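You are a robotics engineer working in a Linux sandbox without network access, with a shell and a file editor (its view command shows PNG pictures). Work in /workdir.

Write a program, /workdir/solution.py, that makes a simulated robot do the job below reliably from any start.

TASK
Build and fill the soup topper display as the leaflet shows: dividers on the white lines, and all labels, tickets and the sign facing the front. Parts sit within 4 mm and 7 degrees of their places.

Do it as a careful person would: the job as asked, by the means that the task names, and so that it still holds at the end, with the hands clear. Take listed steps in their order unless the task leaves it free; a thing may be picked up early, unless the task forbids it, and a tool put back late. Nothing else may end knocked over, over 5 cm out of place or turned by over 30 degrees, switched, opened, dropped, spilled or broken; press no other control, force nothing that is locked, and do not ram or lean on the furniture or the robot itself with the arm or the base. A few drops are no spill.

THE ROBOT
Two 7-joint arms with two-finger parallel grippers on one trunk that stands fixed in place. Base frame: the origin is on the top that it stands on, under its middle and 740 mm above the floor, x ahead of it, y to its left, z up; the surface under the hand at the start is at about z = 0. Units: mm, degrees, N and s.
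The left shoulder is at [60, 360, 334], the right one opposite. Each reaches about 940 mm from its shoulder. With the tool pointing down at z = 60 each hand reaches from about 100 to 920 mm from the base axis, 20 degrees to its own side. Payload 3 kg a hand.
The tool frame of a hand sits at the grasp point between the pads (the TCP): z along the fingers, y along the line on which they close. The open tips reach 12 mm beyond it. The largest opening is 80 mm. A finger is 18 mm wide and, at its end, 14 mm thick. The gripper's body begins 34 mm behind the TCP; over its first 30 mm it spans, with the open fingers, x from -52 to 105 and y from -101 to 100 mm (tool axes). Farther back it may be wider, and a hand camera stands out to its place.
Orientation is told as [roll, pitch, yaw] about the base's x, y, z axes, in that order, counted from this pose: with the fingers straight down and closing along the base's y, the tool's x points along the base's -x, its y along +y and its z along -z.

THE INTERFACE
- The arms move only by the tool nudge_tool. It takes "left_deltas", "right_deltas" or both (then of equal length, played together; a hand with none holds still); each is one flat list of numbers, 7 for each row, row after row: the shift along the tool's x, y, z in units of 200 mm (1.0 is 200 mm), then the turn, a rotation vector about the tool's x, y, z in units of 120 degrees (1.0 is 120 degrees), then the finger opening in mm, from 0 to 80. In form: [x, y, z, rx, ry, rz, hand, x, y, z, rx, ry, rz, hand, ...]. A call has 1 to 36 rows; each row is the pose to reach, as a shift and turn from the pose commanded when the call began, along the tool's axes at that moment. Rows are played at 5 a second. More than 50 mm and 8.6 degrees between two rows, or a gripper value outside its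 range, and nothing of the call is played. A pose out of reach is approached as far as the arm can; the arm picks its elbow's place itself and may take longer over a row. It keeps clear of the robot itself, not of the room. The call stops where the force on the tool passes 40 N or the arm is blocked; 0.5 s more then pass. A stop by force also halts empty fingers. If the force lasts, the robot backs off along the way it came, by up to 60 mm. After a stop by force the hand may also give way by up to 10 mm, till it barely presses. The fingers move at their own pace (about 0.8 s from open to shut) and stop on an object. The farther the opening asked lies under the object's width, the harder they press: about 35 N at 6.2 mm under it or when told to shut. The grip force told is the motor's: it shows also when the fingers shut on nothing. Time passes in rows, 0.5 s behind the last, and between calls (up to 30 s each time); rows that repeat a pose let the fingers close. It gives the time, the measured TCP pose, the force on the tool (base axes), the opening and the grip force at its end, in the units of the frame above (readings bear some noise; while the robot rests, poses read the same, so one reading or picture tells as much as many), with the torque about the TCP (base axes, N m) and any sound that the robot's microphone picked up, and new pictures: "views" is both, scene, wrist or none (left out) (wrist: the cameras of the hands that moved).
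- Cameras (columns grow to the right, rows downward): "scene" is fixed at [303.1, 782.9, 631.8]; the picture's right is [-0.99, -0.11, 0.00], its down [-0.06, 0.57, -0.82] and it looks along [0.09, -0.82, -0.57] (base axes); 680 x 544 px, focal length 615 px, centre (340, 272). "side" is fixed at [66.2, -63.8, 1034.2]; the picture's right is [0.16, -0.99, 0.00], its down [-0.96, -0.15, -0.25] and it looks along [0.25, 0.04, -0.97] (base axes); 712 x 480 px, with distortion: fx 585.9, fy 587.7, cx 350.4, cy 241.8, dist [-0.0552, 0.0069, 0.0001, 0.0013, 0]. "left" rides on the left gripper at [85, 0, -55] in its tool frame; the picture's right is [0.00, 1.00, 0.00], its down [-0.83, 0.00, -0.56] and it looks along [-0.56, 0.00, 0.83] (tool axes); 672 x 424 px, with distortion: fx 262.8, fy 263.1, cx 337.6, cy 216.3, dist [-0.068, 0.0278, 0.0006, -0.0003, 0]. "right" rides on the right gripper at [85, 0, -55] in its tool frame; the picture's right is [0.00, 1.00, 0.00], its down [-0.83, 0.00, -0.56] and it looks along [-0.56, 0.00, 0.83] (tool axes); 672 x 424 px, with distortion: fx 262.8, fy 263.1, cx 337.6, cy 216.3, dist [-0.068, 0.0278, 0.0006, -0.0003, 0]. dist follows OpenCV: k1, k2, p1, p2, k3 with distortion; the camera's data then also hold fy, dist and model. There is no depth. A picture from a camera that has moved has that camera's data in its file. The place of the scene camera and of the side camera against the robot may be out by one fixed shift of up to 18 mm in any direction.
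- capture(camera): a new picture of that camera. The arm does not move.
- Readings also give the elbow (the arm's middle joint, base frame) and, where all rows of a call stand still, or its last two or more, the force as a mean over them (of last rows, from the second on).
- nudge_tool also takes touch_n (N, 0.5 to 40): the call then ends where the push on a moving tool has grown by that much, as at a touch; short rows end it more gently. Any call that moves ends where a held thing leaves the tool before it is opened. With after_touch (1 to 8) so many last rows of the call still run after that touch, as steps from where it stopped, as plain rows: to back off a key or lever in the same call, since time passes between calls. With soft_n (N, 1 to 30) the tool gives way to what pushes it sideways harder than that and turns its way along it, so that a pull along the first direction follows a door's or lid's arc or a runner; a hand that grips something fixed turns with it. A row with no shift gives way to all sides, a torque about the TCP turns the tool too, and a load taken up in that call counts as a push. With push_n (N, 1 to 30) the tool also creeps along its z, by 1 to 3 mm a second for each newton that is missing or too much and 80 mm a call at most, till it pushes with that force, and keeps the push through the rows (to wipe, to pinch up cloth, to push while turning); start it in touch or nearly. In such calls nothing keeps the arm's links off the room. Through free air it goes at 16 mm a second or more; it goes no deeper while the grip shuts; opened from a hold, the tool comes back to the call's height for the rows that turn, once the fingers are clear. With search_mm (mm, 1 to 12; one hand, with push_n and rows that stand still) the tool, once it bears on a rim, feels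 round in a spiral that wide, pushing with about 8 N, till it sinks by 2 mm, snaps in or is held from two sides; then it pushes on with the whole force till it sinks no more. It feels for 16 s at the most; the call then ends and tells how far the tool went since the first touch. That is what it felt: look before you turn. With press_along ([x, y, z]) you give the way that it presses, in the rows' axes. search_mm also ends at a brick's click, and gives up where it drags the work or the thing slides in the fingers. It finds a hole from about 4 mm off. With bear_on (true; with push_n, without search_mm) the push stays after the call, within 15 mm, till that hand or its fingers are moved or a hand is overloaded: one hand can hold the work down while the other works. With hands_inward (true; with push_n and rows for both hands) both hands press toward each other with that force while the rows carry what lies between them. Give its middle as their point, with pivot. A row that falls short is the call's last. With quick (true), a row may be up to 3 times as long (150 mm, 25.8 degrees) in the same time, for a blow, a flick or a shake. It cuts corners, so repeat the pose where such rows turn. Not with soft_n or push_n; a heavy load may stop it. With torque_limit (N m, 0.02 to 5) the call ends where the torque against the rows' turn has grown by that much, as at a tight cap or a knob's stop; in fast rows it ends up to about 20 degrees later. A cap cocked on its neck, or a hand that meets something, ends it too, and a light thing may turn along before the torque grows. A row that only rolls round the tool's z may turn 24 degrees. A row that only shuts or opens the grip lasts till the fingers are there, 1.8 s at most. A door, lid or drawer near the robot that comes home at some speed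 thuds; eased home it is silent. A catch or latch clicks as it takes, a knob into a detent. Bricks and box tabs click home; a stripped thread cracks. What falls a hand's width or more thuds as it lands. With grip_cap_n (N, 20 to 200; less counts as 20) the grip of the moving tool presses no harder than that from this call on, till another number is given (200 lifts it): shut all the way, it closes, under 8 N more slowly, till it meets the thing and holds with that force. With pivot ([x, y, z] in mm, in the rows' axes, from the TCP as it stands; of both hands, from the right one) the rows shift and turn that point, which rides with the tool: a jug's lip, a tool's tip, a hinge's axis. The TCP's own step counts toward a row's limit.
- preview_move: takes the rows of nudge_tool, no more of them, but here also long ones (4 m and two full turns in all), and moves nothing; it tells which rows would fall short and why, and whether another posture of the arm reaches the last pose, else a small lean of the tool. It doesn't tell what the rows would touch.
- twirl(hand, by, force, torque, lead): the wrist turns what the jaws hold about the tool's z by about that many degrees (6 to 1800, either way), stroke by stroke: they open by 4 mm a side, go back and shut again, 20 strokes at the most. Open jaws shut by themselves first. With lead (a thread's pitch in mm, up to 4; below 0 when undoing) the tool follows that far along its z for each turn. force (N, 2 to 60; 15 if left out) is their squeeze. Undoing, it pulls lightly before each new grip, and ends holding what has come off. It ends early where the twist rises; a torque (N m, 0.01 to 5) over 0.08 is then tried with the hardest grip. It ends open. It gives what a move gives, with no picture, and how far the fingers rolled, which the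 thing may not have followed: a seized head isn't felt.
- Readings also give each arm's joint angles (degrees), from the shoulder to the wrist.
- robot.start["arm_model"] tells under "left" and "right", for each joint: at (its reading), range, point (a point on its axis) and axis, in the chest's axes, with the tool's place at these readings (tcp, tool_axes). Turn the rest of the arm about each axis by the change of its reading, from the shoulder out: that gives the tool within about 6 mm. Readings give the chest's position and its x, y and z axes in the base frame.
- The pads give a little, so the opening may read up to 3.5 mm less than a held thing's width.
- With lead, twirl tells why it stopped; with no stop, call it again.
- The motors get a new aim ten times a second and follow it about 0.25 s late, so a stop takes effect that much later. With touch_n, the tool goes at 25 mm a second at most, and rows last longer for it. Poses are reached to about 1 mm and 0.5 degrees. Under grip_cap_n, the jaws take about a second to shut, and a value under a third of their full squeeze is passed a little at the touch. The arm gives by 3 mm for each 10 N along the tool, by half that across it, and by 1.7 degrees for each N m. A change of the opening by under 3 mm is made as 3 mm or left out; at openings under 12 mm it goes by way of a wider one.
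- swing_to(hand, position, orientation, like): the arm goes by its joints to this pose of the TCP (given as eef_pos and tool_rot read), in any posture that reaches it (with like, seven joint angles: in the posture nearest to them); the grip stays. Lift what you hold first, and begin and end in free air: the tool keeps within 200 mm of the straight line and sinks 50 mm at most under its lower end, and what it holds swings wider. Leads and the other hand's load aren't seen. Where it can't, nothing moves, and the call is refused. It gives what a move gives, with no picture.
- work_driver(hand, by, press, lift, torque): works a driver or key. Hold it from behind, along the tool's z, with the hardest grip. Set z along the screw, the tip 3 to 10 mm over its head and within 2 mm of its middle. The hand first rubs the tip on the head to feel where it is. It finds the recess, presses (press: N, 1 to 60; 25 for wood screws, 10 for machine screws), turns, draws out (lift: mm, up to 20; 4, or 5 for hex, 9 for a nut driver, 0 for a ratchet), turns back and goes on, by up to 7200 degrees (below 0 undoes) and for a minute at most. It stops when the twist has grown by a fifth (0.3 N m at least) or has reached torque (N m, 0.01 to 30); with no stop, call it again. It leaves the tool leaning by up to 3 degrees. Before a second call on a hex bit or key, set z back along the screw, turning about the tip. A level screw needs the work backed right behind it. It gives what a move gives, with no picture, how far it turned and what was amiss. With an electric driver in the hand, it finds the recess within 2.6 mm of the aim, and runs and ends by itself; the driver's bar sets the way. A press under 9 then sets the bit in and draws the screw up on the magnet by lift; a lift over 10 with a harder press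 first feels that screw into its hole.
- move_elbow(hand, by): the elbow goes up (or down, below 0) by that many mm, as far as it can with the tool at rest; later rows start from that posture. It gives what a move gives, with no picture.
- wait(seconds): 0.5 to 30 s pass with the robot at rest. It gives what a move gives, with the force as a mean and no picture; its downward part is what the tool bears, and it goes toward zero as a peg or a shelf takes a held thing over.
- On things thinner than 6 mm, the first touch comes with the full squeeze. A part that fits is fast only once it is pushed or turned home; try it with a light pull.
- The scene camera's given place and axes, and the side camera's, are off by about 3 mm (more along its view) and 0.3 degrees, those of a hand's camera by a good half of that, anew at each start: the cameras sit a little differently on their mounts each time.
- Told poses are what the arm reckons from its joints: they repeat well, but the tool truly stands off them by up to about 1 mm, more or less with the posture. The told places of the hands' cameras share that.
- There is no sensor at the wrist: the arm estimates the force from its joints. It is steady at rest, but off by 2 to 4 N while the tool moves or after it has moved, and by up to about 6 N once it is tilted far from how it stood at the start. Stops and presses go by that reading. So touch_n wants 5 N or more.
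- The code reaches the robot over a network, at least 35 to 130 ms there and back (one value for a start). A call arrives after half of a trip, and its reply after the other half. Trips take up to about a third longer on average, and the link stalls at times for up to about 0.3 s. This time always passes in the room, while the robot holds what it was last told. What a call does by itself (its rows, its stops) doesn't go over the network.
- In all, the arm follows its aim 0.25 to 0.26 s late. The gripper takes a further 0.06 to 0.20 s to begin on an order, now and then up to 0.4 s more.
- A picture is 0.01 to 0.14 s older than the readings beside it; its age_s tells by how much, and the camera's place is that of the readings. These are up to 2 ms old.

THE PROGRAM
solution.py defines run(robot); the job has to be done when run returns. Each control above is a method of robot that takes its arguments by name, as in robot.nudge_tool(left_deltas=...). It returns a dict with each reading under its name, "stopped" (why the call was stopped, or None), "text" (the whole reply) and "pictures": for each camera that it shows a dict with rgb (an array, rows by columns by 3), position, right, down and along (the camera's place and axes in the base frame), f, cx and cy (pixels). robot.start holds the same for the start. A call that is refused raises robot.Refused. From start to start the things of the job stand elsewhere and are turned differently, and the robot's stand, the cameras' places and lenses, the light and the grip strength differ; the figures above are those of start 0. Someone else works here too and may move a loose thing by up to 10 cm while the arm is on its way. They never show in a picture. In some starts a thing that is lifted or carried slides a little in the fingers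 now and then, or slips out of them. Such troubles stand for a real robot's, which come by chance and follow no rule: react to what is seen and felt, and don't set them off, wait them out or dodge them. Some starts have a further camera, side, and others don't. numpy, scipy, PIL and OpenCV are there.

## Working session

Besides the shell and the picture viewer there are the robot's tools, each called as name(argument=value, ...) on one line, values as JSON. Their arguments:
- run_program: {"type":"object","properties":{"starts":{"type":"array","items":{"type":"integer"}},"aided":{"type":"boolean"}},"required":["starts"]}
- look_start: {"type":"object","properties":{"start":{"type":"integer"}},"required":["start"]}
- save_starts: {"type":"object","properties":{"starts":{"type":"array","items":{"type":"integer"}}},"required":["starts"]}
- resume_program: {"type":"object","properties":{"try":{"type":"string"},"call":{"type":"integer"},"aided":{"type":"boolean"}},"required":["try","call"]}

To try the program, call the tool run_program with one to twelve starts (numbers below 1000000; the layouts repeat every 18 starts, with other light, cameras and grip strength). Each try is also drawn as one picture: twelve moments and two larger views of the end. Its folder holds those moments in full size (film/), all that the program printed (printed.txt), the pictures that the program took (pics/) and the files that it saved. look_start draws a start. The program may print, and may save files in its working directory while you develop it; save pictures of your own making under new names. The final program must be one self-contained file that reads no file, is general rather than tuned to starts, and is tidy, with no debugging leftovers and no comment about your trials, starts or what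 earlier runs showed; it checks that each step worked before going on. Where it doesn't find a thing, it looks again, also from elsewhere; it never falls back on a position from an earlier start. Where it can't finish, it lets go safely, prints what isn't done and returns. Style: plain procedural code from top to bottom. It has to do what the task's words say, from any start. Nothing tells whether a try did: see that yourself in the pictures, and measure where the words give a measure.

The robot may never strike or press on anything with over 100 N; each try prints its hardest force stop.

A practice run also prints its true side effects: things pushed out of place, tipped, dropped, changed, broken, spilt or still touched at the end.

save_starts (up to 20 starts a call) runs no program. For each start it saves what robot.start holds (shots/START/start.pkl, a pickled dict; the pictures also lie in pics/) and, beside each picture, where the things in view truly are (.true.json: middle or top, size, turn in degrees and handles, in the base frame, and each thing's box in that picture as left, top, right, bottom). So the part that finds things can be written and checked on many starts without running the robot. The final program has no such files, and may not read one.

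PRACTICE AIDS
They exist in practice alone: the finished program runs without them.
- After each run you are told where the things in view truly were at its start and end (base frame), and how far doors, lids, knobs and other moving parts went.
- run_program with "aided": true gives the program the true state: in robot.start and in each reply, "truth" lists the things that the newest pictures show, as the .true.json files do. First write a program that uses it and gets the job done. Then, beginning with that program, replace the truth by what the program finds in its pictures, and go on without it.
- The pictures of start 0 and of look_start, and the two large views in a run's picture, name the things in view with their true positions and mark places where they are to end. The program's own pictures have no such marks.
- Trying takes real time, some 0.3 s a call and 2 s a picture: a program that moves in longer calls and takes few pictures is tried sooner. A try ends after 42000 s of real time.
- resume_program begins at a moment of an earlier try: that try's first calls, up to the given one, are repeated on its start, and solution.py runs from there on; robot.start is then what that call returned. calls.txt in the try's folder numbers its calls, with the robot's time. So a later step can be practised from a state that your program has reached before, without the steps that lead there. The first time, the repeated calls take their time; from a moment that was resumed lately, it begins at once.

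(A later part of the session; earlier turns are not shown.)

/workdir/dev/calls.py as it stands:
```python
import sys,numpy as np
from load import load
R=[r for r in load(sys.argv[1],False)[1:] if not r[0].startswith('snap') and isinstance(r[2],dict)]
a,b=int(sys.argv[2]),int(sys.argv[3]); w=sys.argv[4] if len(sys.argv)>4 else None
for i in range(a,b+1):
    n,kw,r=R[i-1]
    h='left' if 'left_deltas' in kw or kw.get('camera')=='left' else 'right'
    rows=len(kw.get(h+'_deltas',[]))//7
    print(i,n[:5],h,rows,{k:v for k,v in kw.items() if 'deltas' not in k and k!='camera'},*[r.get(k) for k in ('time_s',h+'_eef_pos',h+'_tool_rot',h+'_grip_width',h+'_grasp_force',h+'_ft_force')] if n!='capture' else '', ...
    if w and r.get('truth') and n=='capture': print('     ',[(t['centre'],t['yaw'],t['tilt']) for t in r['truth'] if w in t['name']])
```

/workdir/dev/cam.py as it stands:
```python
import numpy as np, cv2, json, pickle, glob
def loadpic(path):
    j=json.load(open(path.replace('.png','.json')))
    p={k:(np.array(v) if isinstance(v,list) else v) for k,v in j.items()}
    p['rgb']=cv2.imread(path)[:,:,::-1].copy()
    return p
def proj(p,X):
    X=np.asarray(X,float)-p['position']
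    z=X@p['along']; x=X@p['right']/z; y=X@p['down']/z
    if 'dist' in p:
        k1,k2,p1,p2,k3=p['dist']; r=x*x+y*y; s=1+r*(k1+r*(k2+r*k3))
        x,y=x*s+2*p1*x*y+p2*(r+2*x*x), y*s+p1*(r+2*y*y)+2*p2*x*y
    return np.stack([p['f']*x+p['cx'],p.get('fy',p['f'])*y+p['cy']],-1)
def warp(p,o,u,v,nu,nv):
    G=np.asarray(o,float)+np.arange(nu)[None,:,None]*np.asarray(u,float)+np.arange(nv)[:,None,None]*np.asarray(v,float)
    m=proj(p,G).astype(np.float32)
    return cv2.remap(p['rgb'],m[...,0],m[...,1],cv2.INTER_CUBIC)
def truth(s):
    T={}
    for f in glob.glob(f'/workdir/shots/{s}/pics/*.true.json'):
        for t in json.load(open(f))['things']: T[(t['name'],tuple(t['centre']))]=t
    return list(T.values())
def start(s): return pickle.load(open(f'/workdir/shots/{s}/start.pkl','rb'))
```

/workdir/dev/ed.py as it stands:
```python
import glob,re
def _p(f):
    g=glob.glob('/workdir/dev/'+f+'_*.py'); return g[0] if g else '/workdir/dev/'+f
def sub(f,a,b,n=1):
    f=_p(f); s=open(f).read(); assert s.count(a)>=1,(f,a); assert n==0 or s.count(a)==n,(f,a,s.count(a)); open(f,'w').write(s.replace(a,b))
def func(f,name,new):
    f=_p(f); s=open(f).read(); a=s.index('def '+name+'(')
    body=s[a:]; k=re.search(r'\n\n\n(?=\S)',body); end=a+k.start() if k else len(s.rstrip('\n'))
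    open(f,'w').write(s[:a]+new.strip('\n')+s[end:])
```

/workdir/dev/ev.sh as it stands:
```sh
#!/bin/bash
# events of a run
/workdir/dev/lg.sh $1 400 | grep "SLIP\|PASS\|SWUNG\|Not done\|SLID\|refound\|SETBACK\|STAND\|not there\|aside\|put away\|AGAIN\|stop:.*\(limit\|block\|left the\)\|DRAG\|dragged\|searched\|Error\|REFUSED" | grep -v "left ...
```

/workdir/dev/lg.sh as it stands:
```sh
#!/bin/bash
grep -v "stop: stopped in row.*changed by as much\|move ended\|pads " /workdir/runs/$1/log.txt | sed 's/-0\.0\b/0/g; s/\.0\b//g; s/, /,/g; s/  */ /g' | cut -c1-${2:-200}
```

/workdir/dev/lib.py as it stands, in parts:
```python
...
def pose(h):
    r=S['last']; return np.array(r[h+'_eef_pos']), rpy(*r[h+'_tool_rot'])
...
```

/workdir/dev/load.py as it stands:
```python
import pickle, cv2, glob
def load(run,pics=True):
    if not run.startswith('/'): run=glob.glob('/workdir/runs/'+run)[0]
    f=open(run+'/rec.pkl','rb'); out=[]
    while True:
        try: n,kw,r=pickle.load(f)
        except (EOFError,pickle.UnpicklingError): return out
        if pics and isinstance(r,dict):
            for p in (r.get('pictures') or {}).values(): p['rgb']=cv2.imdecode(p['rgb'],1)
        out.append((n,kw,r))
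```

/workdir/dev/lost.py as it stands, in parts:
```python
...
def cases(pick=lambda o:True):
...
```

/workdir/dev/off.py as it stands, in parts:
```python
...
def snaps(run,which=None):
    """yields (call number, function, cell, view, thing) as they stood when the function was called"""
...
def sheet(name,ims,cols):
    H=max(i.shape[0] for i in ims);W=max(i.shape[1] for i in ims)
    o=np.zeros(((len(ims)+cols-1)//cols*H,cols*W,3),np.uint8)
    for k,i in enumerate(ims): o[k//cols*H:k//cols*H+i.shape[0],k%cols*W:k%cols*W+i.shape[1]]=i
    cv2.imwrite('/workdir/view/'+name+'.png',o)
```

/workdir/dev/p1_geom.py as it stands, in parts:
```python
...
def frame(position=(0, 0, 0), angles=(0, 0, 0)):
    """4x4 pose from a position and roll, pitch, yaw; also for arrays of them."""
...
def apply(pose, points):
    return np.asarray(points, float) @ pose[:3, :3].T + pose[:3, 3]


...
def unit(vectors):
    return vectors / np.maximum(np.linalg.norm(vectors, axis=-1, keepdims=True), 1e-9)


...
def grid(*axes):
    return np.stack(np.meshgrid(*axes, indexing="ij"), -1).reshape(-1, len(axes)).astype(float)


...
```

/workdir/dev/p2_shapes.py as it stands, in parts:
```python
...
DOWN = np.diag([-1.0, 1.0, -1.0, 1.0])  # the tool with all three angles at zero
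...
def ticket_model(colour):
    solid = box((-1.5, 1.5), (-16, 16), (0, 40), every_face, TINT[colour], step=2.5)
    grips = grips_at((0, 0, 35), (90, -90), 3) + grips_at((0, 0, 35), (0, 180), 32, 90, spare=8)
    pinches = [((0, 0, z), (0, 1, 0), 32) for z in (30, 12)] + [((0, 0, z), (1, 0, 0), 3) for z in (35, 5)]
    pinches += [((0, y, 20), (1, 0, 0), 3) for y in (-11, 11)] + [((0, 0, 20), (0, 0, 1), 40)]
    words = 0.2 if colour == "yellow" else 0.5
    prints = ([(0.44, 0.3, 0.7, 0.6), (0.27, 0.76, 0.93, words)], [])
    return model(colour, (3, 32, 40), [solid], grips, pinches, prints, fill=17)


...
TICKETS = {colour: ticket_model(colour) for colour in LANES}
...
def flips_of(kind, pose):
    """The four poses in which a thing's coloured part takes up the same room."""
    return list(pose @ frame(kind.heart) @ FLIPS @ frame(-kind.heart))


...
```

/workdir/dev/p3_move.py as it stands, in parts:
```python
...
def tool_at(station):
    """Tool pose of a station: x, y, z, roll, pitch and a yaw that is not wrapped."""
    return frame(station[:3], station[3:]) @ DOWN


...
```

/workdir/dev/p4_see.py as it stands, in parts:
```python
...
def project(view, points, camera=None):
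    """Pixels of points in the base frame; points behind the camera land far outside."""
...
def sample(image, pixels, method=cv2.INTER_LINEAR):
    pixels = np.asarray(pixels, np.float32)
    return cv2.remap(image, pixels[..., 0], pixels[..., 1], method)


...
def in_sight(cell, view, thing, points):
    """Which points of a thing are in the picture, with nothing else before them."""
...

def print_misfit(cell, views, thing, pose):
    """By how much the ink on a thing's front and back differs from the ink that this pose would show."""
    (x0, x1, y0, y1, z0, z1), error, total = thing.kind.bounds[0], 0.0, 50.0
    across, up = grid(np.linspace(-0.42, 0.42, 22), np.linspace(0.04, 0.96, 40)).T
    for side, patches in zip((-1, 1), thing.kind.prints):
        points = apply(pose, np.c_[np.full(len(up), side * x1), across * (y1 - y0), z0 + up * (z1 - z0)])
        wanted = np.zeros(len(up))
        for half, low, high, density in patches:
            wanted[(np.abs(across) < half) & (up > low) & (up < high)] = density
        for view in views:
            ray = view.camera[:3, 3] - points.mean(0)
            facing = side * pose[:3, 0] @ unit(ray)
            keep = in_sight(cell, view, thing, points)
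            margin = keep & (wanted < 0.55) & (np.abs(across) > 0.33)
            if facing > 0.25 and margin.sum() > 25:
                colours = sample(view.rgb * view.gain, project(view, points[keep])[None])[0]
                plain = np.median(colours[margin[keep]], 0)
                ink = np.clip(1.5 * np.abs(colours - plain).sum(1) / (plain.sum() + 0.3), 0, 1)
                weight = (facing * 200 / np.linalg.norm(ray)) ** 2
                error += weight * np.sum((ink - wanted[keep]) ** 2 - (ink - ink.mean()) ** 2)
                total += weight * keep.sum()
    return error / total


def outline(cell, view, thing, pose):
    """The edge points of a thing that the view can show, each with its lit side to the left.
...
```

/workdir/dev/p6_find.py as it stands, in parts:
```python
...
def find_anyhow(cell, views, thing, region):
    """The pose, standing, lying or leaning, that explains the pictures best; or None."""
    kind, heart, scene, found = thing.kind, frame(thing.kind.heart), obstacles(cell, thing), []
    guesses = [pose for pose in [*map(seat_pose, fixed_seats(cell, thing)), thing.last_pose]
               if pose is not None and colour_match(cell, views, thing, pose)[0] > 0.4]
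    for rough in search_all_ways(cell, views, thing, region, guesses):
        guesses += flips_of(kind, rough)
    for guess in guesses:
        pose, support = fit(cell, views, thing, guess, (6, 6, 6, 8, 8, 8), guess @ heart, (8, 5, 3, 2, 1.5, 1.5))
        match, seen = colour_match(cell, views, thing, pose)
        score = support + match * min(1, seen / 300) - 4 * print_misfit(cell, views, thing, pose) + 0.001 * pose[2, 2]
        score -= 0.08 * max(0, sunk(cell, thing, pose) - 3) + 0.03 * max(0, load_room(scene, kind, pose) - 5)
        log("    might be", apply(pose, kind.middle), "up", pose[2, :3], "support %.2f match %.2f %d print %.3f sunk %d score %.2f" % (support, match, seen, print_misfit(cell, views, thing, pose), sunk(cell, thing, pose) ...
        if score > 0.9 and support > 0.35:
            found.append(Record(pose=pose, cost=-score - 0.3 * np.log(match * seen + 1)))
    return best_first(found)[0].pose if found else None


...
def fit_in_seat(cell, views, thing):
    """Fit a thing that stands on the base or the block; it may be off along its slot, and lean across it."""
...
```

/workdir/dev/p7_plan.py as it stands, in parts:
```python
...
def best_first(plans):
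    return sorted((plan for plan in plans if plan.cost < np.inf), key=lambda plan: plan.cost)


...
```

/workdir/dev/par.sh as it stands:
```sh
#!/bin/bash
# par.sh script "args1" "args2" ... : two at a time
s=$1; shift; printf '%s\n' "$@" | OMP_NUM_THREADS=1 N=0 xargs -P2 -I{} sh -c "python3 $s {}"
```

run_program(starts=[32,34,35,54,20,21], aided=true)

```text
start 32: the program ran to its end; ended at 363 s after 986 calls; force stops 0; side effects: none; picture: runs/025_start32/film.png
truly, at the start (base frame, mm): lane divider middle [297.0, 364.0, 29.0], turned -109.0 degrees; lane divider middle [284.0, 325.0, 29.0], turned -109.0 degrees; lane divider middle [270.0, 285.0, 29.0], turned -109.0 degrees; lane divider middle [257.0, 245.0, 29.0], turned -109.0 degrees; header sign middle [372.0, 272.0, 83.0], turned -109.0 degrees; herb salt carton middle [279.0, -108.0, 31.0], turned 36.0 degrees; herb salt carton middle [317.0, -211.0, 31.0], turned -108.0 degrees; green price ticket middle [184.0, 336.0, 30.0], turned -109.0 degrees; crouton carton middle [417.0, -246.0, 46.0], turned 167.0 degrees; crouton carton middle [405.0, -369.0, 46.0], turned -119.0 degrees; yellow price ticket middle [204.0, 396.0, 30.0], turned -109.0 degrees; chili oil bottle middle [359.0, -138.0, 53.0], turned 32.0 degrees; chili oil bottle middle [218.0, -217.0, 53.0], turned -35.0 degrees; red price ticket middle [164.0, 276.0, 30.0], turned -109.0 degrees; leaflet middle [619.0, 91.0, 133.0], turned -87.0 degrees; display base middle [368.0, 58.0, 20.0], turned -90.0 degrees
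truly, at the end (base frame, mm): lane divider middle [297.0, 364.0, 29.0], turned -109.0 degrees; lane divider middle [284.0, 325.0, 29.0], turned -109.0 degrees; lane divider middle [270.0, 285.0, 29.0], turned -109.0 degrees; lane divider middle [257.0, 245.0, 29.0], turned -109.0 degrees; header sign middle [372.0, 272.0, 83.0], turned -109.0 degrees; herb salt carton middle [279.0, -108.0, 31.0], turned 36.0 degrees; herb salt carton middle [317.0, -211.0, 31.0], turned -108.0 degrees; green price ticket middle [184.0, 336.0, 30.0], turned -109.0 degrees; crouton carton middle [417.0, -246.0, 46.0], turned 167.0 degrees; crouton carton middle [405.0, -369.0, 46.0], turned -119.0 degrees; yellow price ticket middle [204.0, 396.0, 30.0], turned -109.0 degrees; chili oil bottle middle [359.0, -138.0, 53.0], turned 32.0 degrees; chili oil bottle middle [218.0, -217.0, 53.0], turned -35.0 degrees; red price ticket middle [164.0, 276.0, 30.0], turned -109.0 degrees
Not done: divider, divider, divider, divider, yellow ticket, green ticket, red ticket, herb carton, herb carton, crouton carton, crouton carton, chili bottle, chili bottle, sign (the divider cannot be reached)

start 34: the program ran to its end; ended at 929 s after 615 calls; force stops 0; side effects: none; picture: runs/025_start34/film.png
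truly, at the start (base frame, mm): lane divider middle [371.0, 312.0, 29.0], turned -80.0 degrees; lane divider middle [379.0, 271.0, 29.0], turned -80.0 degrees; lane divider middle [386.0, 230.0, 29.0], turned -80.0 degrees; lane divider middle [393.0, 188.0, 29.0], turned -80.0 degrees; header sign middle [481.0, 268.0, 83.0], turned -80.0 degrees; herb salt carton middle [529.0, -196.0, 31.0], turned -57.0 degrees; herb salt carton middle [205.0, -214.0, 31.0], turned 159.0 degrees; green price ticket middle [286.0, 233.0, 30.0], turned -80.0 degrees; crouton carton middle [510.0, -402.0, 46.0], turned 176.0 degrees; crouton carton middle [250.0, -98.0, 46.0], turned 12.0 degrees; yellow price ticket middle [275.0, 296.0, 30.0], turned -80.0 degrees; chili oil bottle middle [455.0, -258.0, 53.0], turned 129.0 degrees; chili oil bottle middle [221.0, -314.0, 53.0], turned 120.0 degrees; red price ticket middle [297.0, 171.0, 30.0], turned -80.0 degrees; leaflet middle [675.0, 13.0, 133.0], turned -93.0 degrees; display base middle [418.0, -42.0, 20.0], turned -90.0 degrees
truly, at the end (base frame, mm): lane divider middle [418.0, -114.0, 31.0], turned -90.0 degrees; lane divider middle [418.0, -78.0, 31.0], turned -90.0 degrees; lane divider middle [418.0, -18.0, 31.0], turned -90.0 degrees; lane divider middle [419.0, 30.0, 31.0], turned -90.0 degrees; header sign middle [495.0, -42.0, 85.0], turned -90.0 degrees; herb salt carton middle [396.0, -97.0, 43.0], turned -90.0 degrees; herb salt carton middle [440.0, -96.0, 43.0], turned -90.0 degrees; green price ticket middle [339.0, -95.0, 32.0], turned -90.0 degrees; crouton carton middle [396.0, -48.0, 58.0], turned -90.0 degrees; crouton carton middle [439.0, -47.0, 58.0], turned -90.0 degrees; yellow price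 ticket middle [339.0, -48.0, 32.0], turned 90.0 degrees; chili oil bottle middle [439.0, 6.0, 65.0], turned -89.0 degrees; chili oil bottle middle [398.0, 6.0, 65.0], turned -89.0 degrees; red price ticket middle [340.0, 7.0, 32.0], turned -90.0 degrees; drying board middle [298.0, 750.0, 20.0], turned -90.0 degrees; cover plate middle [243.0, 790.0, 15.0], turned -90.0 degrees

start 35: the program ran to its end; ended at 872 s after 575 calls; force stops 0; side effects: none; picture: runs/025_start35/film.png
truly, at the start (base frame, mm): lane divider middle [329.0, 345.0, 29.0], turned -108.0 degrees; lane divider middle [317.0, 305.0, 29.0], turned -108.0 degrees; lane divider middle [304.0, 265.0, 29.0], turned -108.0 degrees; lane divider middle [291.0, 225.0, 29.0], turned -108.0 degrees; header sign middle [406.0, 255.0, 83.0], turned -108.0 degrees; herb salt carton middle [211.0, -99.0, 31.0], turned 65.0 degrees; herb salt carton middle [283.0, -77.0, 31.0], turned 64.0 degrees; green price ticket middle [217.0, 315.0, 30.0], turned -108.0 degrees; crouton carton middle [327.0, -438.0, 46.0], turned 119.0 degrees; crouton carton middle [345.0, -188.0, 46.0], turned -163.0 degrees; yellow price ticket middle [236.0, 375.0, 30.0], turned -108.0 degrees; chili oil bottle middle [283.0, 23.0, 53.0], turned 9.0 degrees; chili oil bottle middle [394.0, -304.0, 53.0], turned -99.0 degrees; red price ticket middle [198.0, 255.0, 30.0], turned -108.0 degrees; leaflet middle [652.0, -125.0, 133.0], turned -84.0 degrees; display base middle [418.0, 8.0, 20.0], turned -90.0 degrees
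truly, at the end (base frame, mm): lane divider middle [417.0, -64.0, 31.0], turned -90.0 degrees; lane divider middle [417.0, -28.0, 31.0], turned -90.0 degrees; lane divider middle [417.0, 32.0, 31.0], turned -90.0 degrees; lane divider middle [417.0, 80.0, 31.0], turned -90.0 degrees; header sign middle [492.0, 8.0, 85.0], turned -90.0 degrees; herb salt carton middle [398.0, -45.0, 43.0], turned -90.0 degrees; herb salt carton middle [440.0, -45.0, 43.0], turned -90.0 degrees; green price ticket middle [338.0, -46.0, 32.0], turned -90.0 degrees; crouton carton middle [396.0, 2.0, 58.0], turned -90.0 degrees; crouton carton middle [440.0, 4.0, 58.0], turned -90.0 degrees; yellow price ticket middle [339.0, 2.0, 32.0], turned -90.0 degrees; chili oil bottle middle [440.0, 56.0, 65.0], turned -90.0 degrees; chili oil bottle middle [396.0, 57.0, 65.0], turned -90.0 degrees; red price ticket middle [339.0, 57.0, 32.0], turned -90.0 degrees; drying board middle [298.0, 800.0, 20.0], turned -90.0 degrees

start 54: the program ran to its end; ended at 608 s after 417 calls; force stops 0; side effects: none; picture: runs/025_start54/film.png
truly, at the start (base frame, mm): lane divider middle [386.0, 326.0, 29.0], turned -103.0 degrees; lane divider middle [376.0, 285.0, 29.0], turned -103.0 degrees; lane divider middle [366.0, 245.0, 29.0], turned -103.0 degrees; lane divider middle [356.0, 204.0, 29.0], turned -103.0 degrees; header sign middle [469.0, 242.0, 83.0], turned -103.0 degrees; herb salt carton middle [168.0, -29.0, 31.0], turned -150.0 degrees; herb salt carton middle [475.0, -167.0, 31.0], turned 131.0 degrees; green price ticket middle [276.0, 288.0, 30.0], turned -103.0 degrees; crouton carton middle [248.0, -295.0, 46.0], turned 62.0 degrees; crouton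 carton middle [300.0, -197.0, 46.0], turned 105.0 degrees; yellow price ticket middle [290.0, 349.0, 30.0], turned -103.0 degrees; chili oil bottle middle [573.0, -309.0, 53.0], turned 93.0 degrees; chili oil bottle middle [113.0, -164.0, 53.0], turned 137.0 degrees; red price ticket middle [261.0, 227.0, 30.0], turned -103.0 degrees; leaflet middle [632.0, 41.0, 133.0], turned -91.0 degrees; parts block middle [371.0, 265.0, 18.0], turned -103.0 degrees
truly, at the end (base frame, mm): lane divider middle [367.0, -65.0, 31.0], turned -90.0 degrees; lane divider middle [368.0, -28.0, 31.0], turned -90.0 degrees; lane divider middle [367.0, 32.0, 31.0], turned -90.0 degrees; lane divider middle [368.0, 80.0, 31.0], turned -90.0 degrees; header sign middle [441.0, 8.0, 85.0], turned -90.0 degrees; herb salt carton middle [348.0, -45.0, 43.0], turned -90.0 degrees; herb salt carton middle [389.0, -45.0, 43.0], turned -90.0 degrees; green price ticket middle [289.0, -46.0, 32.0], turned -89.0 degrees; crouton carton middle [348.0, 3.0, 58.0], turned -90.0 degrees; crouton carton middle [390.0, 2.0, 58.0], turned -90.0 degrees; yellow price ticket middle [289.0, 2.0, 32.0], turned -90.0 degrees; chili oil bottle middle [346.0, 56.0, 65.0], turned -91.0 degrees; chili oil bottle middle [390.0, 56.0, 65.0], turned -90.0 degrees; red price ticket middle [289.0, 57.0, 32.0], turned -90.0 degrees

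start 20: the program ran to its end; ended at 650 s after 452 calls; force stops 0; side effects: none; picture: runs/025_start20/film.png
truly, at the start (base frame, mm): lane divider middle [288.0, 349.0, 29.0], turned -56.0 degrees; lane divider middle [311.0, 314.0, 29.0], turned -56.0 degrees; lane divider middle [335.0, 279.0, 29.0], turned -56.0 degrees; lane divider middle [358.0, 244.0, 29.0], turned -56.0 degrees; header sign middle [407.0, 352.0, 83.0], turned -56.0 degrees; herb salt carton middle [575.0, -325.0, 31.0], turned -23.0 degrees; herb salt carton middle [211.0, -137.0, 31.0], turned -152.0 degrees; green price ticket middle [241.0, 243.0, 30.0], turned -56.0 degrees; crouton carton middle [367.0, -137.0, 46.0], turned -167.0 degrees; crouton carton middle [199.0, -235.0, 46.0], turned 144.0 degrees; yellow price ticket middle [206.0, 295.0, 30.0], turned -56.0 degrees; chili oil bottle middle [421.0, -335.0, 53.0], turned -172.0 degrees; chili oil bottle middle [319.0, -335.0, 53.0], turned -77.0 degrees; red price ticket middle [276.0, 190.0, 30.0], turned -56.0 degrees; leaflet middle [593.0, 35.0, 133.0], turned -88.0 degrees; display base middle [368.0, 8.0, 20.0], turned -90.0 degrees
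truly, at the end (base frame, mm): lane divider middle [368.0, -64.0, 31.0], turned -90.0 degrees; lane divider middle [368.0, -28.0, 31.0], turned -90.0 degrees; lane divider middle [368.0, 31.0, 31.0], turned -90.0 degrees; lane divider middle [368.0, 80.0, 31.0], turned -90.0 degrees; header sign middle [443.0, 8.0, 85.0], turned -90.0 degrees; herb salt carton middle [390.0, -46.0, 43.0], turned -90.0 degrees; herb salt carton middle [347.0, -47.0, 43.0], turned -90.0 degrees; green price ticket middle [289.0, -46.0, 32.0], turned -90.0 degrees; crouton carton middle [390.0, 2.0, 58.0], turned -90.0 degrees; crouton carton middle [347.0, 2.0, 58.0], turned -90.0 degrees; yellow price ticket middle [289.0, 2.0, 32.0], turned -90.0 degrees; chili oil bottle middle [390.0, 56.0, 65.0], turned -90.0 degrees; chili oil bottle middle [345.0, 58.0, 65.0], turned -94.0 degrees; red price ticket middle [289.0, 56.0, 32.0], turned -89.0 degrees

start 21: the program ran to its end; ended at 679 s after 478 calls; force stops 0; side effects: none; picture: runs/025_start21/film.png
truly, at the start (base frame, mm): lane divider middle [286.0, 307.0, 29.0], turned -97.0 degrees; lane divider middle [281.0, 265.0, 29.0], turned -97.0 degrees; lane divider middle [277.0, 224.0, 29.0], turned -97.0 degrees; lane divider middle [272.0, 182.0, 29.0], turned -97.0 degrees; header sign middle [379.0, 233.0, 83.0], turned -97.0 degrees; herb salt carton middle [201.0, 103.0, 31.0], turned -92.0 degrees; herb salt carton middle [276.0, -152.0, 31.0], turned -47.0 degrees; green price ticket middle [182.0, 256.0, 30.0], turned -97.0 degrees; crouton carton middle [244.0, -11.0, 46.0], turned -135.0 degrees; crouton carton middle [578.0, -325.0, 46.0], turned -1.0 degrees; yellow price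 ticket middle [189.0, 318.0, 30.0], turned -97.0 degrees; chili oil bottle middle [470.0, -189.0, 53.0], turned -67.0 degrees; chili oil bottle middle [408.0, -356.0, 53.0], turned 51.0 degrees; red price ticket middle [174.0, 193.0, 30.0], turned -97.0 degrees; leaflet middle [652.0, 128.0, 133.0], turned -89.0 degrees; display base middle [418.0, 8.0, 20.0], turned -90.0 degrees
truly, at the end (base frame, mm): lane divider middle [418.0, -64.0, 31.0], turned -90.0 degrees; lane divider middle [419.0, -27.0, 31.0], turned -90.0 degrees; lane divider middle [418.0, 32.0, 31.0], turned -90.0 degrees; lane divider middle [418.0, 80.0, 31.0], turned -90.0 degrees; header sign middle [493.0, 8.0, 85.0], turned -90.0 degrees; herb salt carton middle [439.0, -46.0, 43.0], turned -90.0 degrees; herb salt carton middle [396.0, -45.0, 43.0], turned -90.0 degrees; green price ticket middle [339.0, -45.0, 32.0], turned -90.0 degrees; crouton carton middle [397.0, 2.0, 58.0], turned -90.0 degrees; crouton carton middle [440.0, 2.0, 58.0], turned -90.0 degrees; yellow price ticket middle [338.0, 2.0, 32.0], turned -90.0 degrees; chili oil bottle middle [440.0, 56.0, 65.0], turned -90.0 degrees; chili oil bottle middle [397.0, 56.0, 65.0], turned -89.0 degrees; red price ticket middle [339.0, 56.0, 32.0], turned -90.0 degrees; drying board middle [298.0, 800.0, 20.0], turned -90.0 degrees; cover plate middle [243.0, 840.0, 15.0], turned -90.0 degrees
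```

```bash
cd /workdir/dev && ./lg.sh 025_start32 200 | head -40 | cut -c1-190; echo; ./ev.sh 025_start34; echo; ./ev.sh 025_start35
```

```text
[13] found base [367.5,59.1,0] -0.1
[13] found leaflet [614.2,93.1,0] 3.2
[13] found block [277.4,305.4,0] -18.7
[13] tickets [[0,0.9,0],[0,0.02,0.92],[0.9,0,0]]
[13] found herb carton [278.5,-109.4,0] 128 match 0.91 2631 ERR [-0.5,-0.7,0] -0.5 tilt 0/0
[13] found herb carton [316.5,-210.9,0] -15 match 0.93 2133 ERR [0.3,-0.1,0] 2.3 tilt 0/0
[13] found crouton carton [418.4,-245.9,0] -101 match 0.97 5031 ERR [0.6,-0.6,0] 1.2 tilt 0/0
[13] found crouton carton [406.5,-370.9,0] -30 match 0.97 4073 ERR [0.6,-0.7,0] 0.1 tilt 0/0
[13] found chili bottle [216.1,-218.1,0] 54 match 0.95 2141 ERR [-0.1,-1.1,0] -1.3 tilt 0/0
[13] found chili bottle [357.2,-138.1,0] 120 match 0.88 1783 ERR [-0.7,0.1,0] -8.6 tilt 0/0
[13] STEP divider [0,72] 23.1 
[13] try divider right [233.5,253.8,41,0,10,161.3] [392.6,131.1,43,0,10,-0.1] width 4 cost 39.1 room 6
[16] preview: 30 right hand would fall short: row 11 (row 11: the arm would meet the other arm; short by 5 mm and 0 degrees; another posture of the arm reaches the last pose)
[17] preview: 30 right hand would fall short: row 11 (row 11: the arm would meet the other arm; short by 5 mm and 0 degrees; another posture of the arm reaches the last pose)
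[18] preview: 30 right hand would fall short: row 11 (row 11: the arm would meet the other arm; short by 5 mm and 0 degrees; another posture of the arm reaches the last pose)
[19] preview: 14 right hand would fall short: row 11 (row 11: the arm would meet the other arm; short by 5 mm and 0 degrees; another posture of the arm reaches the last pose)
[20] preview: 14 right hand would fall short: row 11 (row 11: the arm would meet the other arm; short by 5 mm and 0 degrees; another posture of the arm reaches the last pose)
[21] preview: 14 right hand would fall short: row 11 (row 11: the arm would meet the other arm; short by 5 mm and 0 degrees; another posture of the arm reaches the last pose)
[21] try divider right [247,293.6,41,0,10,161.3] [392.6,131.1,43,0,10,-0.1] width 4 cost 39.1 room 6
[22] preview: 30 right hand would fall short: row 11 (row 11: the arm would meet the other arm; short by 10 mm and 0 degrees; another posture of the arm reaches the last pose)
[23] preview: 30 right hand would fall short: row 11 (row 11: the arm would meet the other arm; short by 10 mm and 0 degrees; another posture of the arm reaches the last pose)
[24] preview: 30 right hand would fall short: row 15 (row 15: the arm would meet the other arm; short by 87 mm and 0 degrees; another posture of the arm reaches the last pose)
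[25] preview: 14 right hand would fall short: row 11 (row 11: the arm would meet the other arm; short by 10 mm and 0 degrees; another posture of the arm reaches the last pose)
[26] preview: 14 right hand would fall short: row 11 (row 11: the arm would meet the other arm; short by 10 mm and 0 degrees; another posture of the arm reaches the last pose)
[27] try divider right [260.5,333.3,41,0,10,161.3] [392.6,131.1,43,0,10,-0.1] width 4 cost 51.7 room 6
[28] preview: 30 right hand would fall short: row 11,15,16,17 (row 11: the arm would meet the other arm; short by 60 mm and 0 degrees; another posture of the arm reaches the last p
[29] preview: 30 right hand would fall short: row 11,15,16,17 (row 11: the arm would meet the other arm; short by 61 mm and 0 degrees; another posture of the arm reaches the last p
[30] preview: 30 right hand would fall short: row 11,15,16,17 (row 11: the arm would meet the other arm; short by 49 mm and 0 degrees; another posture of the arm reaches the last p
[31] preview: 14 right hand would fall short: row 11 (row 11: the arm would meet the other arm; short by 60 mm and 0 degrees; another posture of the arm reaches the last pose)
[32] preview: 14 right hand would fall short: row 11 (row 11: the arm would meet the other arm; short by 61 mm and 0 degrees; another posture of the arm reaches the last pose)
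[33] preview: 14 right hand would fall short: row 11 (row 11: the arm would meet the other arm; short by 49 mm and 0 degrees; another posture of the arm reaches the last pose)
[33] try divider right [274,373.1,41,0,10,161.3] [392.6,131.1,43,0,10,-0.1] width 4 cost 68.3 room 6
[34] preview: 30 right hand would fall short: row 11,12,13,14,15,16 (row 11: the arm would meet the other arm; short by 70 mm and 0 degrees; another posture of the arm reaches th
[35] preview: 30 right hand would fall short: row 11,12,13,14,15,16 (row 11: the arm would meet the other arm; short by 60 mm and 0 degrees; another posture of the arm reaches th
[36] preview: 30 right hand would fall short: row 11,12,13,14,15,16 (row 11: the arm would meet the other arm; short by 59 mm and 0 degrees; another posture of the arm reaches th
[37] preview: 14 right hand would fall short: row 11,12,13,14 (row 11: the arm would meet the other arm; short by 70 mm and 0 degrees; another posture of the arm reaches the last p
[38] preview: 14 right hand would fall short: row 11,12,13,14 (row 11: the arm would meet the other arm; short by 60 mm and 0 degrees; another posture of the arm reaches the last p
[39] preview: 14 right hand would fall short: row 11,12,13,14 (row 11: the arm would meet the other arm; short by 59 mm and 0 degrees; another posture of the arm reaches the last p
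[39] try divider right [233.5,253.8,41,0,-10,-18.7] [392.6,131.1,43,0,-10,179.9] width 4 cost 113.3 room 6
[40] preview: 24 right hand would fall short: row 5,6,7,8,9 (row 5: the arm would meet the robot's body; short by 17 mm and 0 degrees; another posture of the arm reaches the last 

[129] stop 3 (right hand): the held thing left the tool; the commanded pose is now the measured one
[129] SLIP yellow ticket [302.7,264.8,54.6] 0
[154] REFUSED swing_to it found no way there; nothing moved
[165] refound yellow ticket [257.1,436.2,1.8] up [1,0,0] None ERR [0.1,0.2,-0.2] 33.2 tilt 92/90
[165] STAND UP yellow ticket
[181] PASS yellow ticket left [402.4,10.7,297.5,52.2,-10.5,-172.2] [397.2,-7,304.9,40.7,-36.1,34.2]
[192] put away yellow ticket [274.2,295.9,9.9] 40.9
[220] refound yellow ticket [275,295.9,29.2] up [0,0,1] block ERR [0,-0.1,-0.8] 178.9 tilt 0.8/179
[246] searched: [0.4,-0.3,0.2] [-1.4,-1,-0.6]
[256] aside: crouton carton [249.9,-99.5,0]
[298] searched: [0.1,-0.2,0.5] [-0.7,-0.3,0]
[521] stop 1 (left hand): the held thing left the tool; the commanded pose is now the measured one
[521] SLIP sign [494.2,-42.6,59.3] 0
[586] refound sign [493.1,-17.8,84.2] up [0,0,1] base ERR [0.1,0.2,-0.8] 0.2 tilt 0.1/0

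[122] SLIDE right [304,266.5,25,0,0,-17.4] [364,236.5,25,0,0,-17.4]
[138] aside: chili bottle [283.2,23.9,0]
[196] REFUSED swing_to it found no way there; nothing moved
[203] searched: [-0.2,-1.2,-0.6] [-0.2,-1.8,1.8]
[243] SLIDE right [362.8,237.5,25,0,0,-17.3] [303.6,267.4,25,0,0,-17.4]
[322] stop 8 (left hand): the held thing left the tool; the commanded pose is now the measured one
[322] SLIP crouton carton [378.7,-122.4,98.3] 30.9
[356] refound crouton carton [293.4,-196.7,25.7] up [0,1,0] None ERR [0.4,0.3,-0.3] -0.5 tilt 90.1/90
[356] STAND UP crouton carton
[369] PASS crouton carton left [384.2,24.9,281.8,0.4,-32.9,-60.1] [413.2,-25.8,319.7,57.2,-0.3,30.1]
[379] put away crouton carton [455,-211.1,0] 28.9
[406] refound crouton carton [456.1,-209.6,46.4] up [0,0,1] None ERR [0.1,1.4,0.4] 0 tilt 0.1/0
[517] STEP chili bottle [21.5,48] 783.1 AGAIN
```

```bash
cd /workdir/dev && python3 lost.py; cat > t62.py <<'E'
from lost import *
ims=[]
def show(cell,V,t,pose):
    across,up=grid(np.linspace(-0.42,0.42,22),np.linspace(0.04,0.96,40)).T
    pts=apply(pose,np.c_[np.full(len(up),-1.5),across*32,up*40])
    for view in V:
        f=-pose[:3,0]@unit(view.camera[:3,3]-pts.mean(0))
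        if f>.25:
            keep=in_sight(cell,view,t,pts); c=sample(view.rgb*view.gain,project(view,pts)[None])[0]
            plain=np.median(c[keep&((up<.3)|(up>.7))&(abs(across)>.33)],0); ink=np.clip(1.5*np.abs(c-plain).sum(1)/(plain.sum()+.3),0,1)
            a=np.uint8(np.clip(c[:,::-1]*160/plain.max(),0,255)); b=np.uint8(np.clip(np.c_[ink,ink,ink]*600,0,255)); b[~keep]=(120,0,0)
            ims.append(cv2.resize(np.hstack([x.reshape(22,40,3).transpose(1,0,2)[::-1,::-1] for x in (a,b)]),None,fx=6,fy=5,interpolation=cv2.INTER_NEAREST)); print('%.2f'%f,int(np.linalg.norm(view.camera[:3,3]-pts.mean(0))),end='; ')
for run in ('023_start31','023_start28','023_start30'):
    for n,f,cell,v,t in snaps(run,'locate'):
        if 'yellow' in t.name and t.on is not None: show(cell,cell.views,t,fit_in_seat(cell,cell.views,t)[0])
for tag,cell,V,t,reg,tr in cases(lambda o:o['tag'] in('024_38:607','025_34:220')):
    p=find_anyhow(cell,V,t,reg); F=flips_of(t.kind,p); print(tag,p[2,2],[round(1000*print_misfit(cell,V,t,q)) for q in F]); show(cell,V,t,p if p[2,2]>0 else F[2])
sheet('a',ims,4)
E
python3 t62.py
```

```text
025_start34 4; 025_start35 3; 0.39 163; 0.43 161; 024_38:607 -0.9999937001743214 [-5, 106, -3, 109]
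0.75 294; 025_34:220 0.9998919645763723 [14, 68, 13, 66]
0.44 255; 
```

View /workdir/view/a.png

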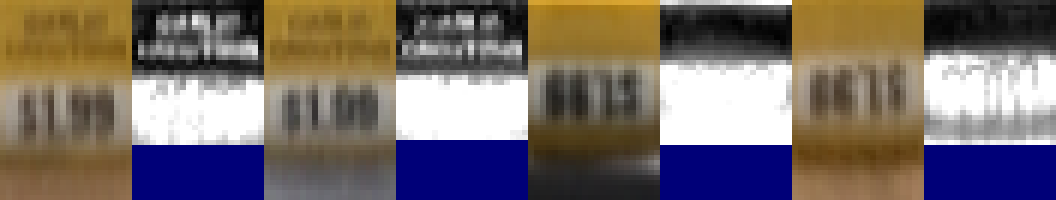

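```bash
cd /workdir/dev && cat > e13.py <<'E'
from ed import *
func('p4','print_misfit','''
def print_misfit(cell, views, thing, pose):
    """By how much the ink on a thing's front and back differs from the ink that this pose would show.

    Ink is what differs from the margins of its row."""
    (x0, x1, y0, y1, z0, z1), error, total = thing.kind.bounds[0], 0.0, 50.0
    across, up = np.meshgrid(np.linspace(-0.42, 0.42, 22), np.linspace(0.04, 0.96, 40))
    for side, patches in zip((-1, 1), thing.kind.prints):
        points = apply(pose, np.dstack([np.full(up.shape, side * x1), across * (y1 - y0), z0 + up * (z1 - z0)]))
        wanted = np.zeros(up.shape)
        for half, low, high, density in patches:
            wanted[(np.abs(across) < half) & (up > low) & (up < high)] = density
        for view in views:
            ray = view.camera[:3, 3] - points.mean((0, 1))
            facing = side * pose[:3, 0] @ unit(ray)
            rows = in_sight(cell, view, thing, points.reshape(-1, 3)).reshape(up.shape).all(1)
            if facing > 0.25 and rows.sum() > 4:
                colours = sample(view.rgb * view.gain, project(view, points[rows]))
                plain = np.median(colours[:, np.abs(across[0]) > 0.33], 1, keepdims=True)
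                ink = np.clip(1.5 * np.abs(colours - plain).sum(2) / (plain.sum(2) + 0.3), 0, 1)
                weight = (facing * 200 / np.linalg.norm(ray)) ** 2
                error += weight * np.sum((ink - wanted[rows]) ** 2 - (ink - ink.mean()) ** 2)
                total += weight * ink.size
    return error / total
''')
sub('p2','(0.44, 0.3, 0.7, 0.6), (0.27, 0.76, 0.93, words)','(0.33, 0.36, 0.64, 0.4), (0.27, 0.74, 0.93, words)')
sub('p2','0.2 if colour == "yellow" else 0.5','0.15 if colour == "yellow" else 0.4')
sub('p6',''' + 0.001 * pose[2, 2]''',''' + 0.02 * pose[2, 2]''')
sub('p6','''    return best_first(found)[0].pose if found else None
''','''    if found and kind in TICKETS.values():  # which end is up shows only in the lettering
        return min(flips_of(kind, best_first(found)[0].pose),
                   key=lambda way: print_misfit(cell, views, thing, way) - 1e-4 * way[2, 2])
    return best_first(found)[0].pose if found else None
''')
E
python3 e13.py; sed -i 's/1000\*/10000*/g' t60.py; python3 t60.py | cut -c1-1200; ./par.sh t57.py 0 1
```

```text
['y 35', 'y 20']
016_6:355 [24, 544, 315, 528]; 018_14:390 [20, 517, 20, 331]; 023_29:247 [-83, 490, 393, 490]; 023_29:270 [-93, 489, 391, 489]; 023_29:351 [-11, 610, 464, 610]; 023_29:419 [39, 379, 39, 248]; 024_36:185 [11, 459, 11, 450]; 024_38:459 [5, 302, 5, 305]; 024_38:475 [7, 296, 7, 299]; 024_38:524 [49, 289, 49, 298]; 024_38:607 [-126, 326, -120, 340]; 024_38:842 [-138, 524, 401, 524]; 024_38:864 [29, 415, 353, 415]; 024_38:989 [6, 449, 6, 496]; 024_43:157 [-182, 265, -120, 265]; 024_43:184 [-148, 236, -87, 236]; 024_43:215 [-159, 224, -97, 224]; 024_43:260 [-203, 218, -139, 218]; 024_43:301 [-204, 203, -148, 203]; 024_43:424 [-216, 206, -156, 206]; 025_34:147 [2, 327, 2, 327]; 025_34:165 [3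, 332, 3, 332]; 025_34:220 [-46, 288, -39, 298]
['0'] bottle 2/2 carton 7/7 divider 13/13 sign 2/2 ticket 9/9 153s

['1'] bottle 3/3 carton 5/5 divider 19/19 sign 0/2 ticket 14/14 185s
023_29:1251 sign none; 023_29:1305 sign none
```

```bash
cd /workdir/dev && python3 - <<'E'
from ed import *
sub('p2','0.15 if colour','0.18 if colour'); sub('p6','- 1e-4 * way','- 2e-5 * way')
E
./lg.sh 025_start32 200 | awk '/SETBACK/{exit} {print}' | grep "try\|preview" | sed 's/ would fall short: row [0-9,]* (row/ /; s/; another.*//; s/the arm would meet//' | awk '/try/{n=0; print; next} n++<1' | cut -c1-130 | tail -n +9 | head -50; python3 - <<'E'
from load import load
import numpy as np
from off import *
R=load('025_start32'); rd=R[0][2]; n=0
for name,kw,r in R[1:]:
    if name.startswith('snap'): continue
    n+=1
    if 'left_eef_pos' in r: rd=r
    if n==19:
        T=tool_at([*rd['right_eef_pos'],*rd['right_tool_rot']]); print(rd['left_joint angles'],rd['left_elbow'],rd['left_eef_pos'])
        for row in np.reshape(kw['right_deltas'],(-1,7)):
            L=frame(row[:3]*200); L[:3,:3]=Rotation.from_rotvec(row[3:6]*120,degrees=True).as_matrix(); G=T@L; print(np.int32(np.r_[G[:3,3],Rotation.from_matrix((G@DOWN)[:3,:3]).as_euler('xyz',degrees=True)]),end='')
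E
```

```text
[39] try divider right [233.5,253.8,41,0,-10,-18.7] [392.6,131.1,43,0,-10,179.9] width 4 cost 113.3 room 6
[40] preview: 24 right hand  5:  the robot's body; short by 17 mm and 0 degrees
[45] try divider right [274,373.1,41,0,-10,-18.7] [392.6,131.1,43,0,-10,179.9] width 4 cost 115 room 6
[46] preview: 24 right hand  5:  the other arm; short by 67 mm and 0 degrees
[51] try divider right [247,293.6,41,0,-10,-18.7] [392.6,131.1,43,0,-10,179.9] width 4 cost 123.4 room 3.7
[52] preview: 24 right hand  5:  the other arm; short by 30 mm and 0 degrees
[57] try divider right [260.5,333.3,41,0,-10,-18.7] [392.6,131.1,43,0,-10,179.9] width 4 cost 127.7 room 6
[58] preview: 24 right hand  5:  the other arm; short by 61 mm and 0 degrees
[-17.9, -30.3, -26.9, 130.7, -13.5, 77.2, 1.1] [-43.0, 365.9, 644.0] [321.1, 680.0, 430.4]
[ 450 -339  419    0    0    0][ 430 -276  389    0    1   17][ 411 -213  360    0    2   35][ 391 -150  331    0    3   53][371 -87 301   0   4  71][351 -24 272   0   5  89][331  38 243   0   6 107][311 101 213   0   7 125][291 164 184   0   8 143][272 227 155   0  10 161][226 256 105   0  10 161][233 253  65   0  10 161][233 253  41   0  10 161][233 253  71   0  10 161]
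```

```bash
cd /workdir/dev && ./lg.sh 021_start14 200 | grep "try div\|preview\|SLIDE" | sed 's/ would fall short: row [0-9,]* (row/ /; s/; another.*//; s/the arm would meet//' | awk '/try|SLIDE/{n=0; print; next} n++<1' | cut -c1-130 | head -14; python3 calls.py 021_start14 13 24 | cut -c1-110; python3 - <<'E'
from load import load
R=load('021_start14')
for name,kw,r in R[1:25]:
    if isinstance(r,dict) and 'left_eef_pos' in r: rd=r
print(rd['left_joint angles'],rd['left_elbow'])
E
```

```text
[13] try divider right [234.9,253.6,41,0,10,161.3] [394.1,131,43,0,10,0] width 4 cost 39.1 room 6
[43] try divider right [270.5,284.6,40.9,0,0,-18.8] [368.5,82,42.5,-0.1,-0.1,-0.1] width 4 cost 6.3 room 3.2
[68] try divider right [285.4,324.1,40.7,0,0,-18.9] [368.6,22,42.5,-0.1,-0.1,-0.1] width 4 cost 11.3 room 8
[94] try divider right [323,356.7,40.6,0,0,-18.9] [393.2,-14.3,42.6,-0.1,-0.1,-0.1] width 4 cost 61.2 room 2
[121] SLIDE right [271.3,285.6,25,0,0,-19] [375.6,254.7,25,0,0,-7]
[214] SLIDE right [374.1,255.5,25,0,0,-7.4] [271.7,287.4,25,0,0,-19.3]
[534] preview: 8 left hand  6: joint 7 at its end (1 is at the shoulder); short by 4 mm and 38 degrees
13 nudge right 3 {} 22.8 [449.5, -340.4, 419.3] [-0.1, -0.1, 0.2] 80.1 0.1 [-0.9, 0.2, -2.6] 
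14 previ left 5 {} None None None None None None 
15 nudge left 12 {} 30.5 [320.5, 680.6, 429.8] [-0.2, -0.1, 39.7] 80.1 0.0 [1.7, -0.9, -0.5] 
16 previ right 18 {} None None None None None None 
17 previ right 5 {} None None None None None None 
18 nudge right 20 {} 36.0 [310.1, 110.2, 210.5] [-0.1, 7.9, 127.8] 15.6 0.2 [-0.6, -0.7, -1.5] 
19 nudge right 8 {} 38.1 [228.9, 256.1, 104.5] [-0.1, 10.0, 161.2] 15.6 0.1 [-1.5, -1.3, 0.1] 
20 captu right 0 {} 
21 nudge right 3 {} 39.5 [233.7, 252.9, 66.1] [-0.1, 10.0, 161.2] 15.6 0.1 [-0.5, 0.5, -0.8] 
22 nudge right 8 {'touch_n': 7} 41.6 [233.6, 252.4, 40.7] [-0.1, 10.0, 161.2] 15.6 0.1 [-0.8, -0.2, -0.1] 
23 nudge right 3 {'grip_cap_n': 200} 43.0 [233.8, 252.8, 41.0] [0.2, 10.1, 161.3] 3.9 31.9 [-0.8, 0.5, -0.5] 
24 nudge right 5 {} 44.5 [233.5, 252.4, 71.1] [0.3, 10.1, 161.2] 3.9 31.5 [-3.3, -0.6, -2.0] 
[-16.9, -30.6, -27.8, 130.8, -13.9, 77.1, 1.5] [-44.9, 368.1, 643.0]
```

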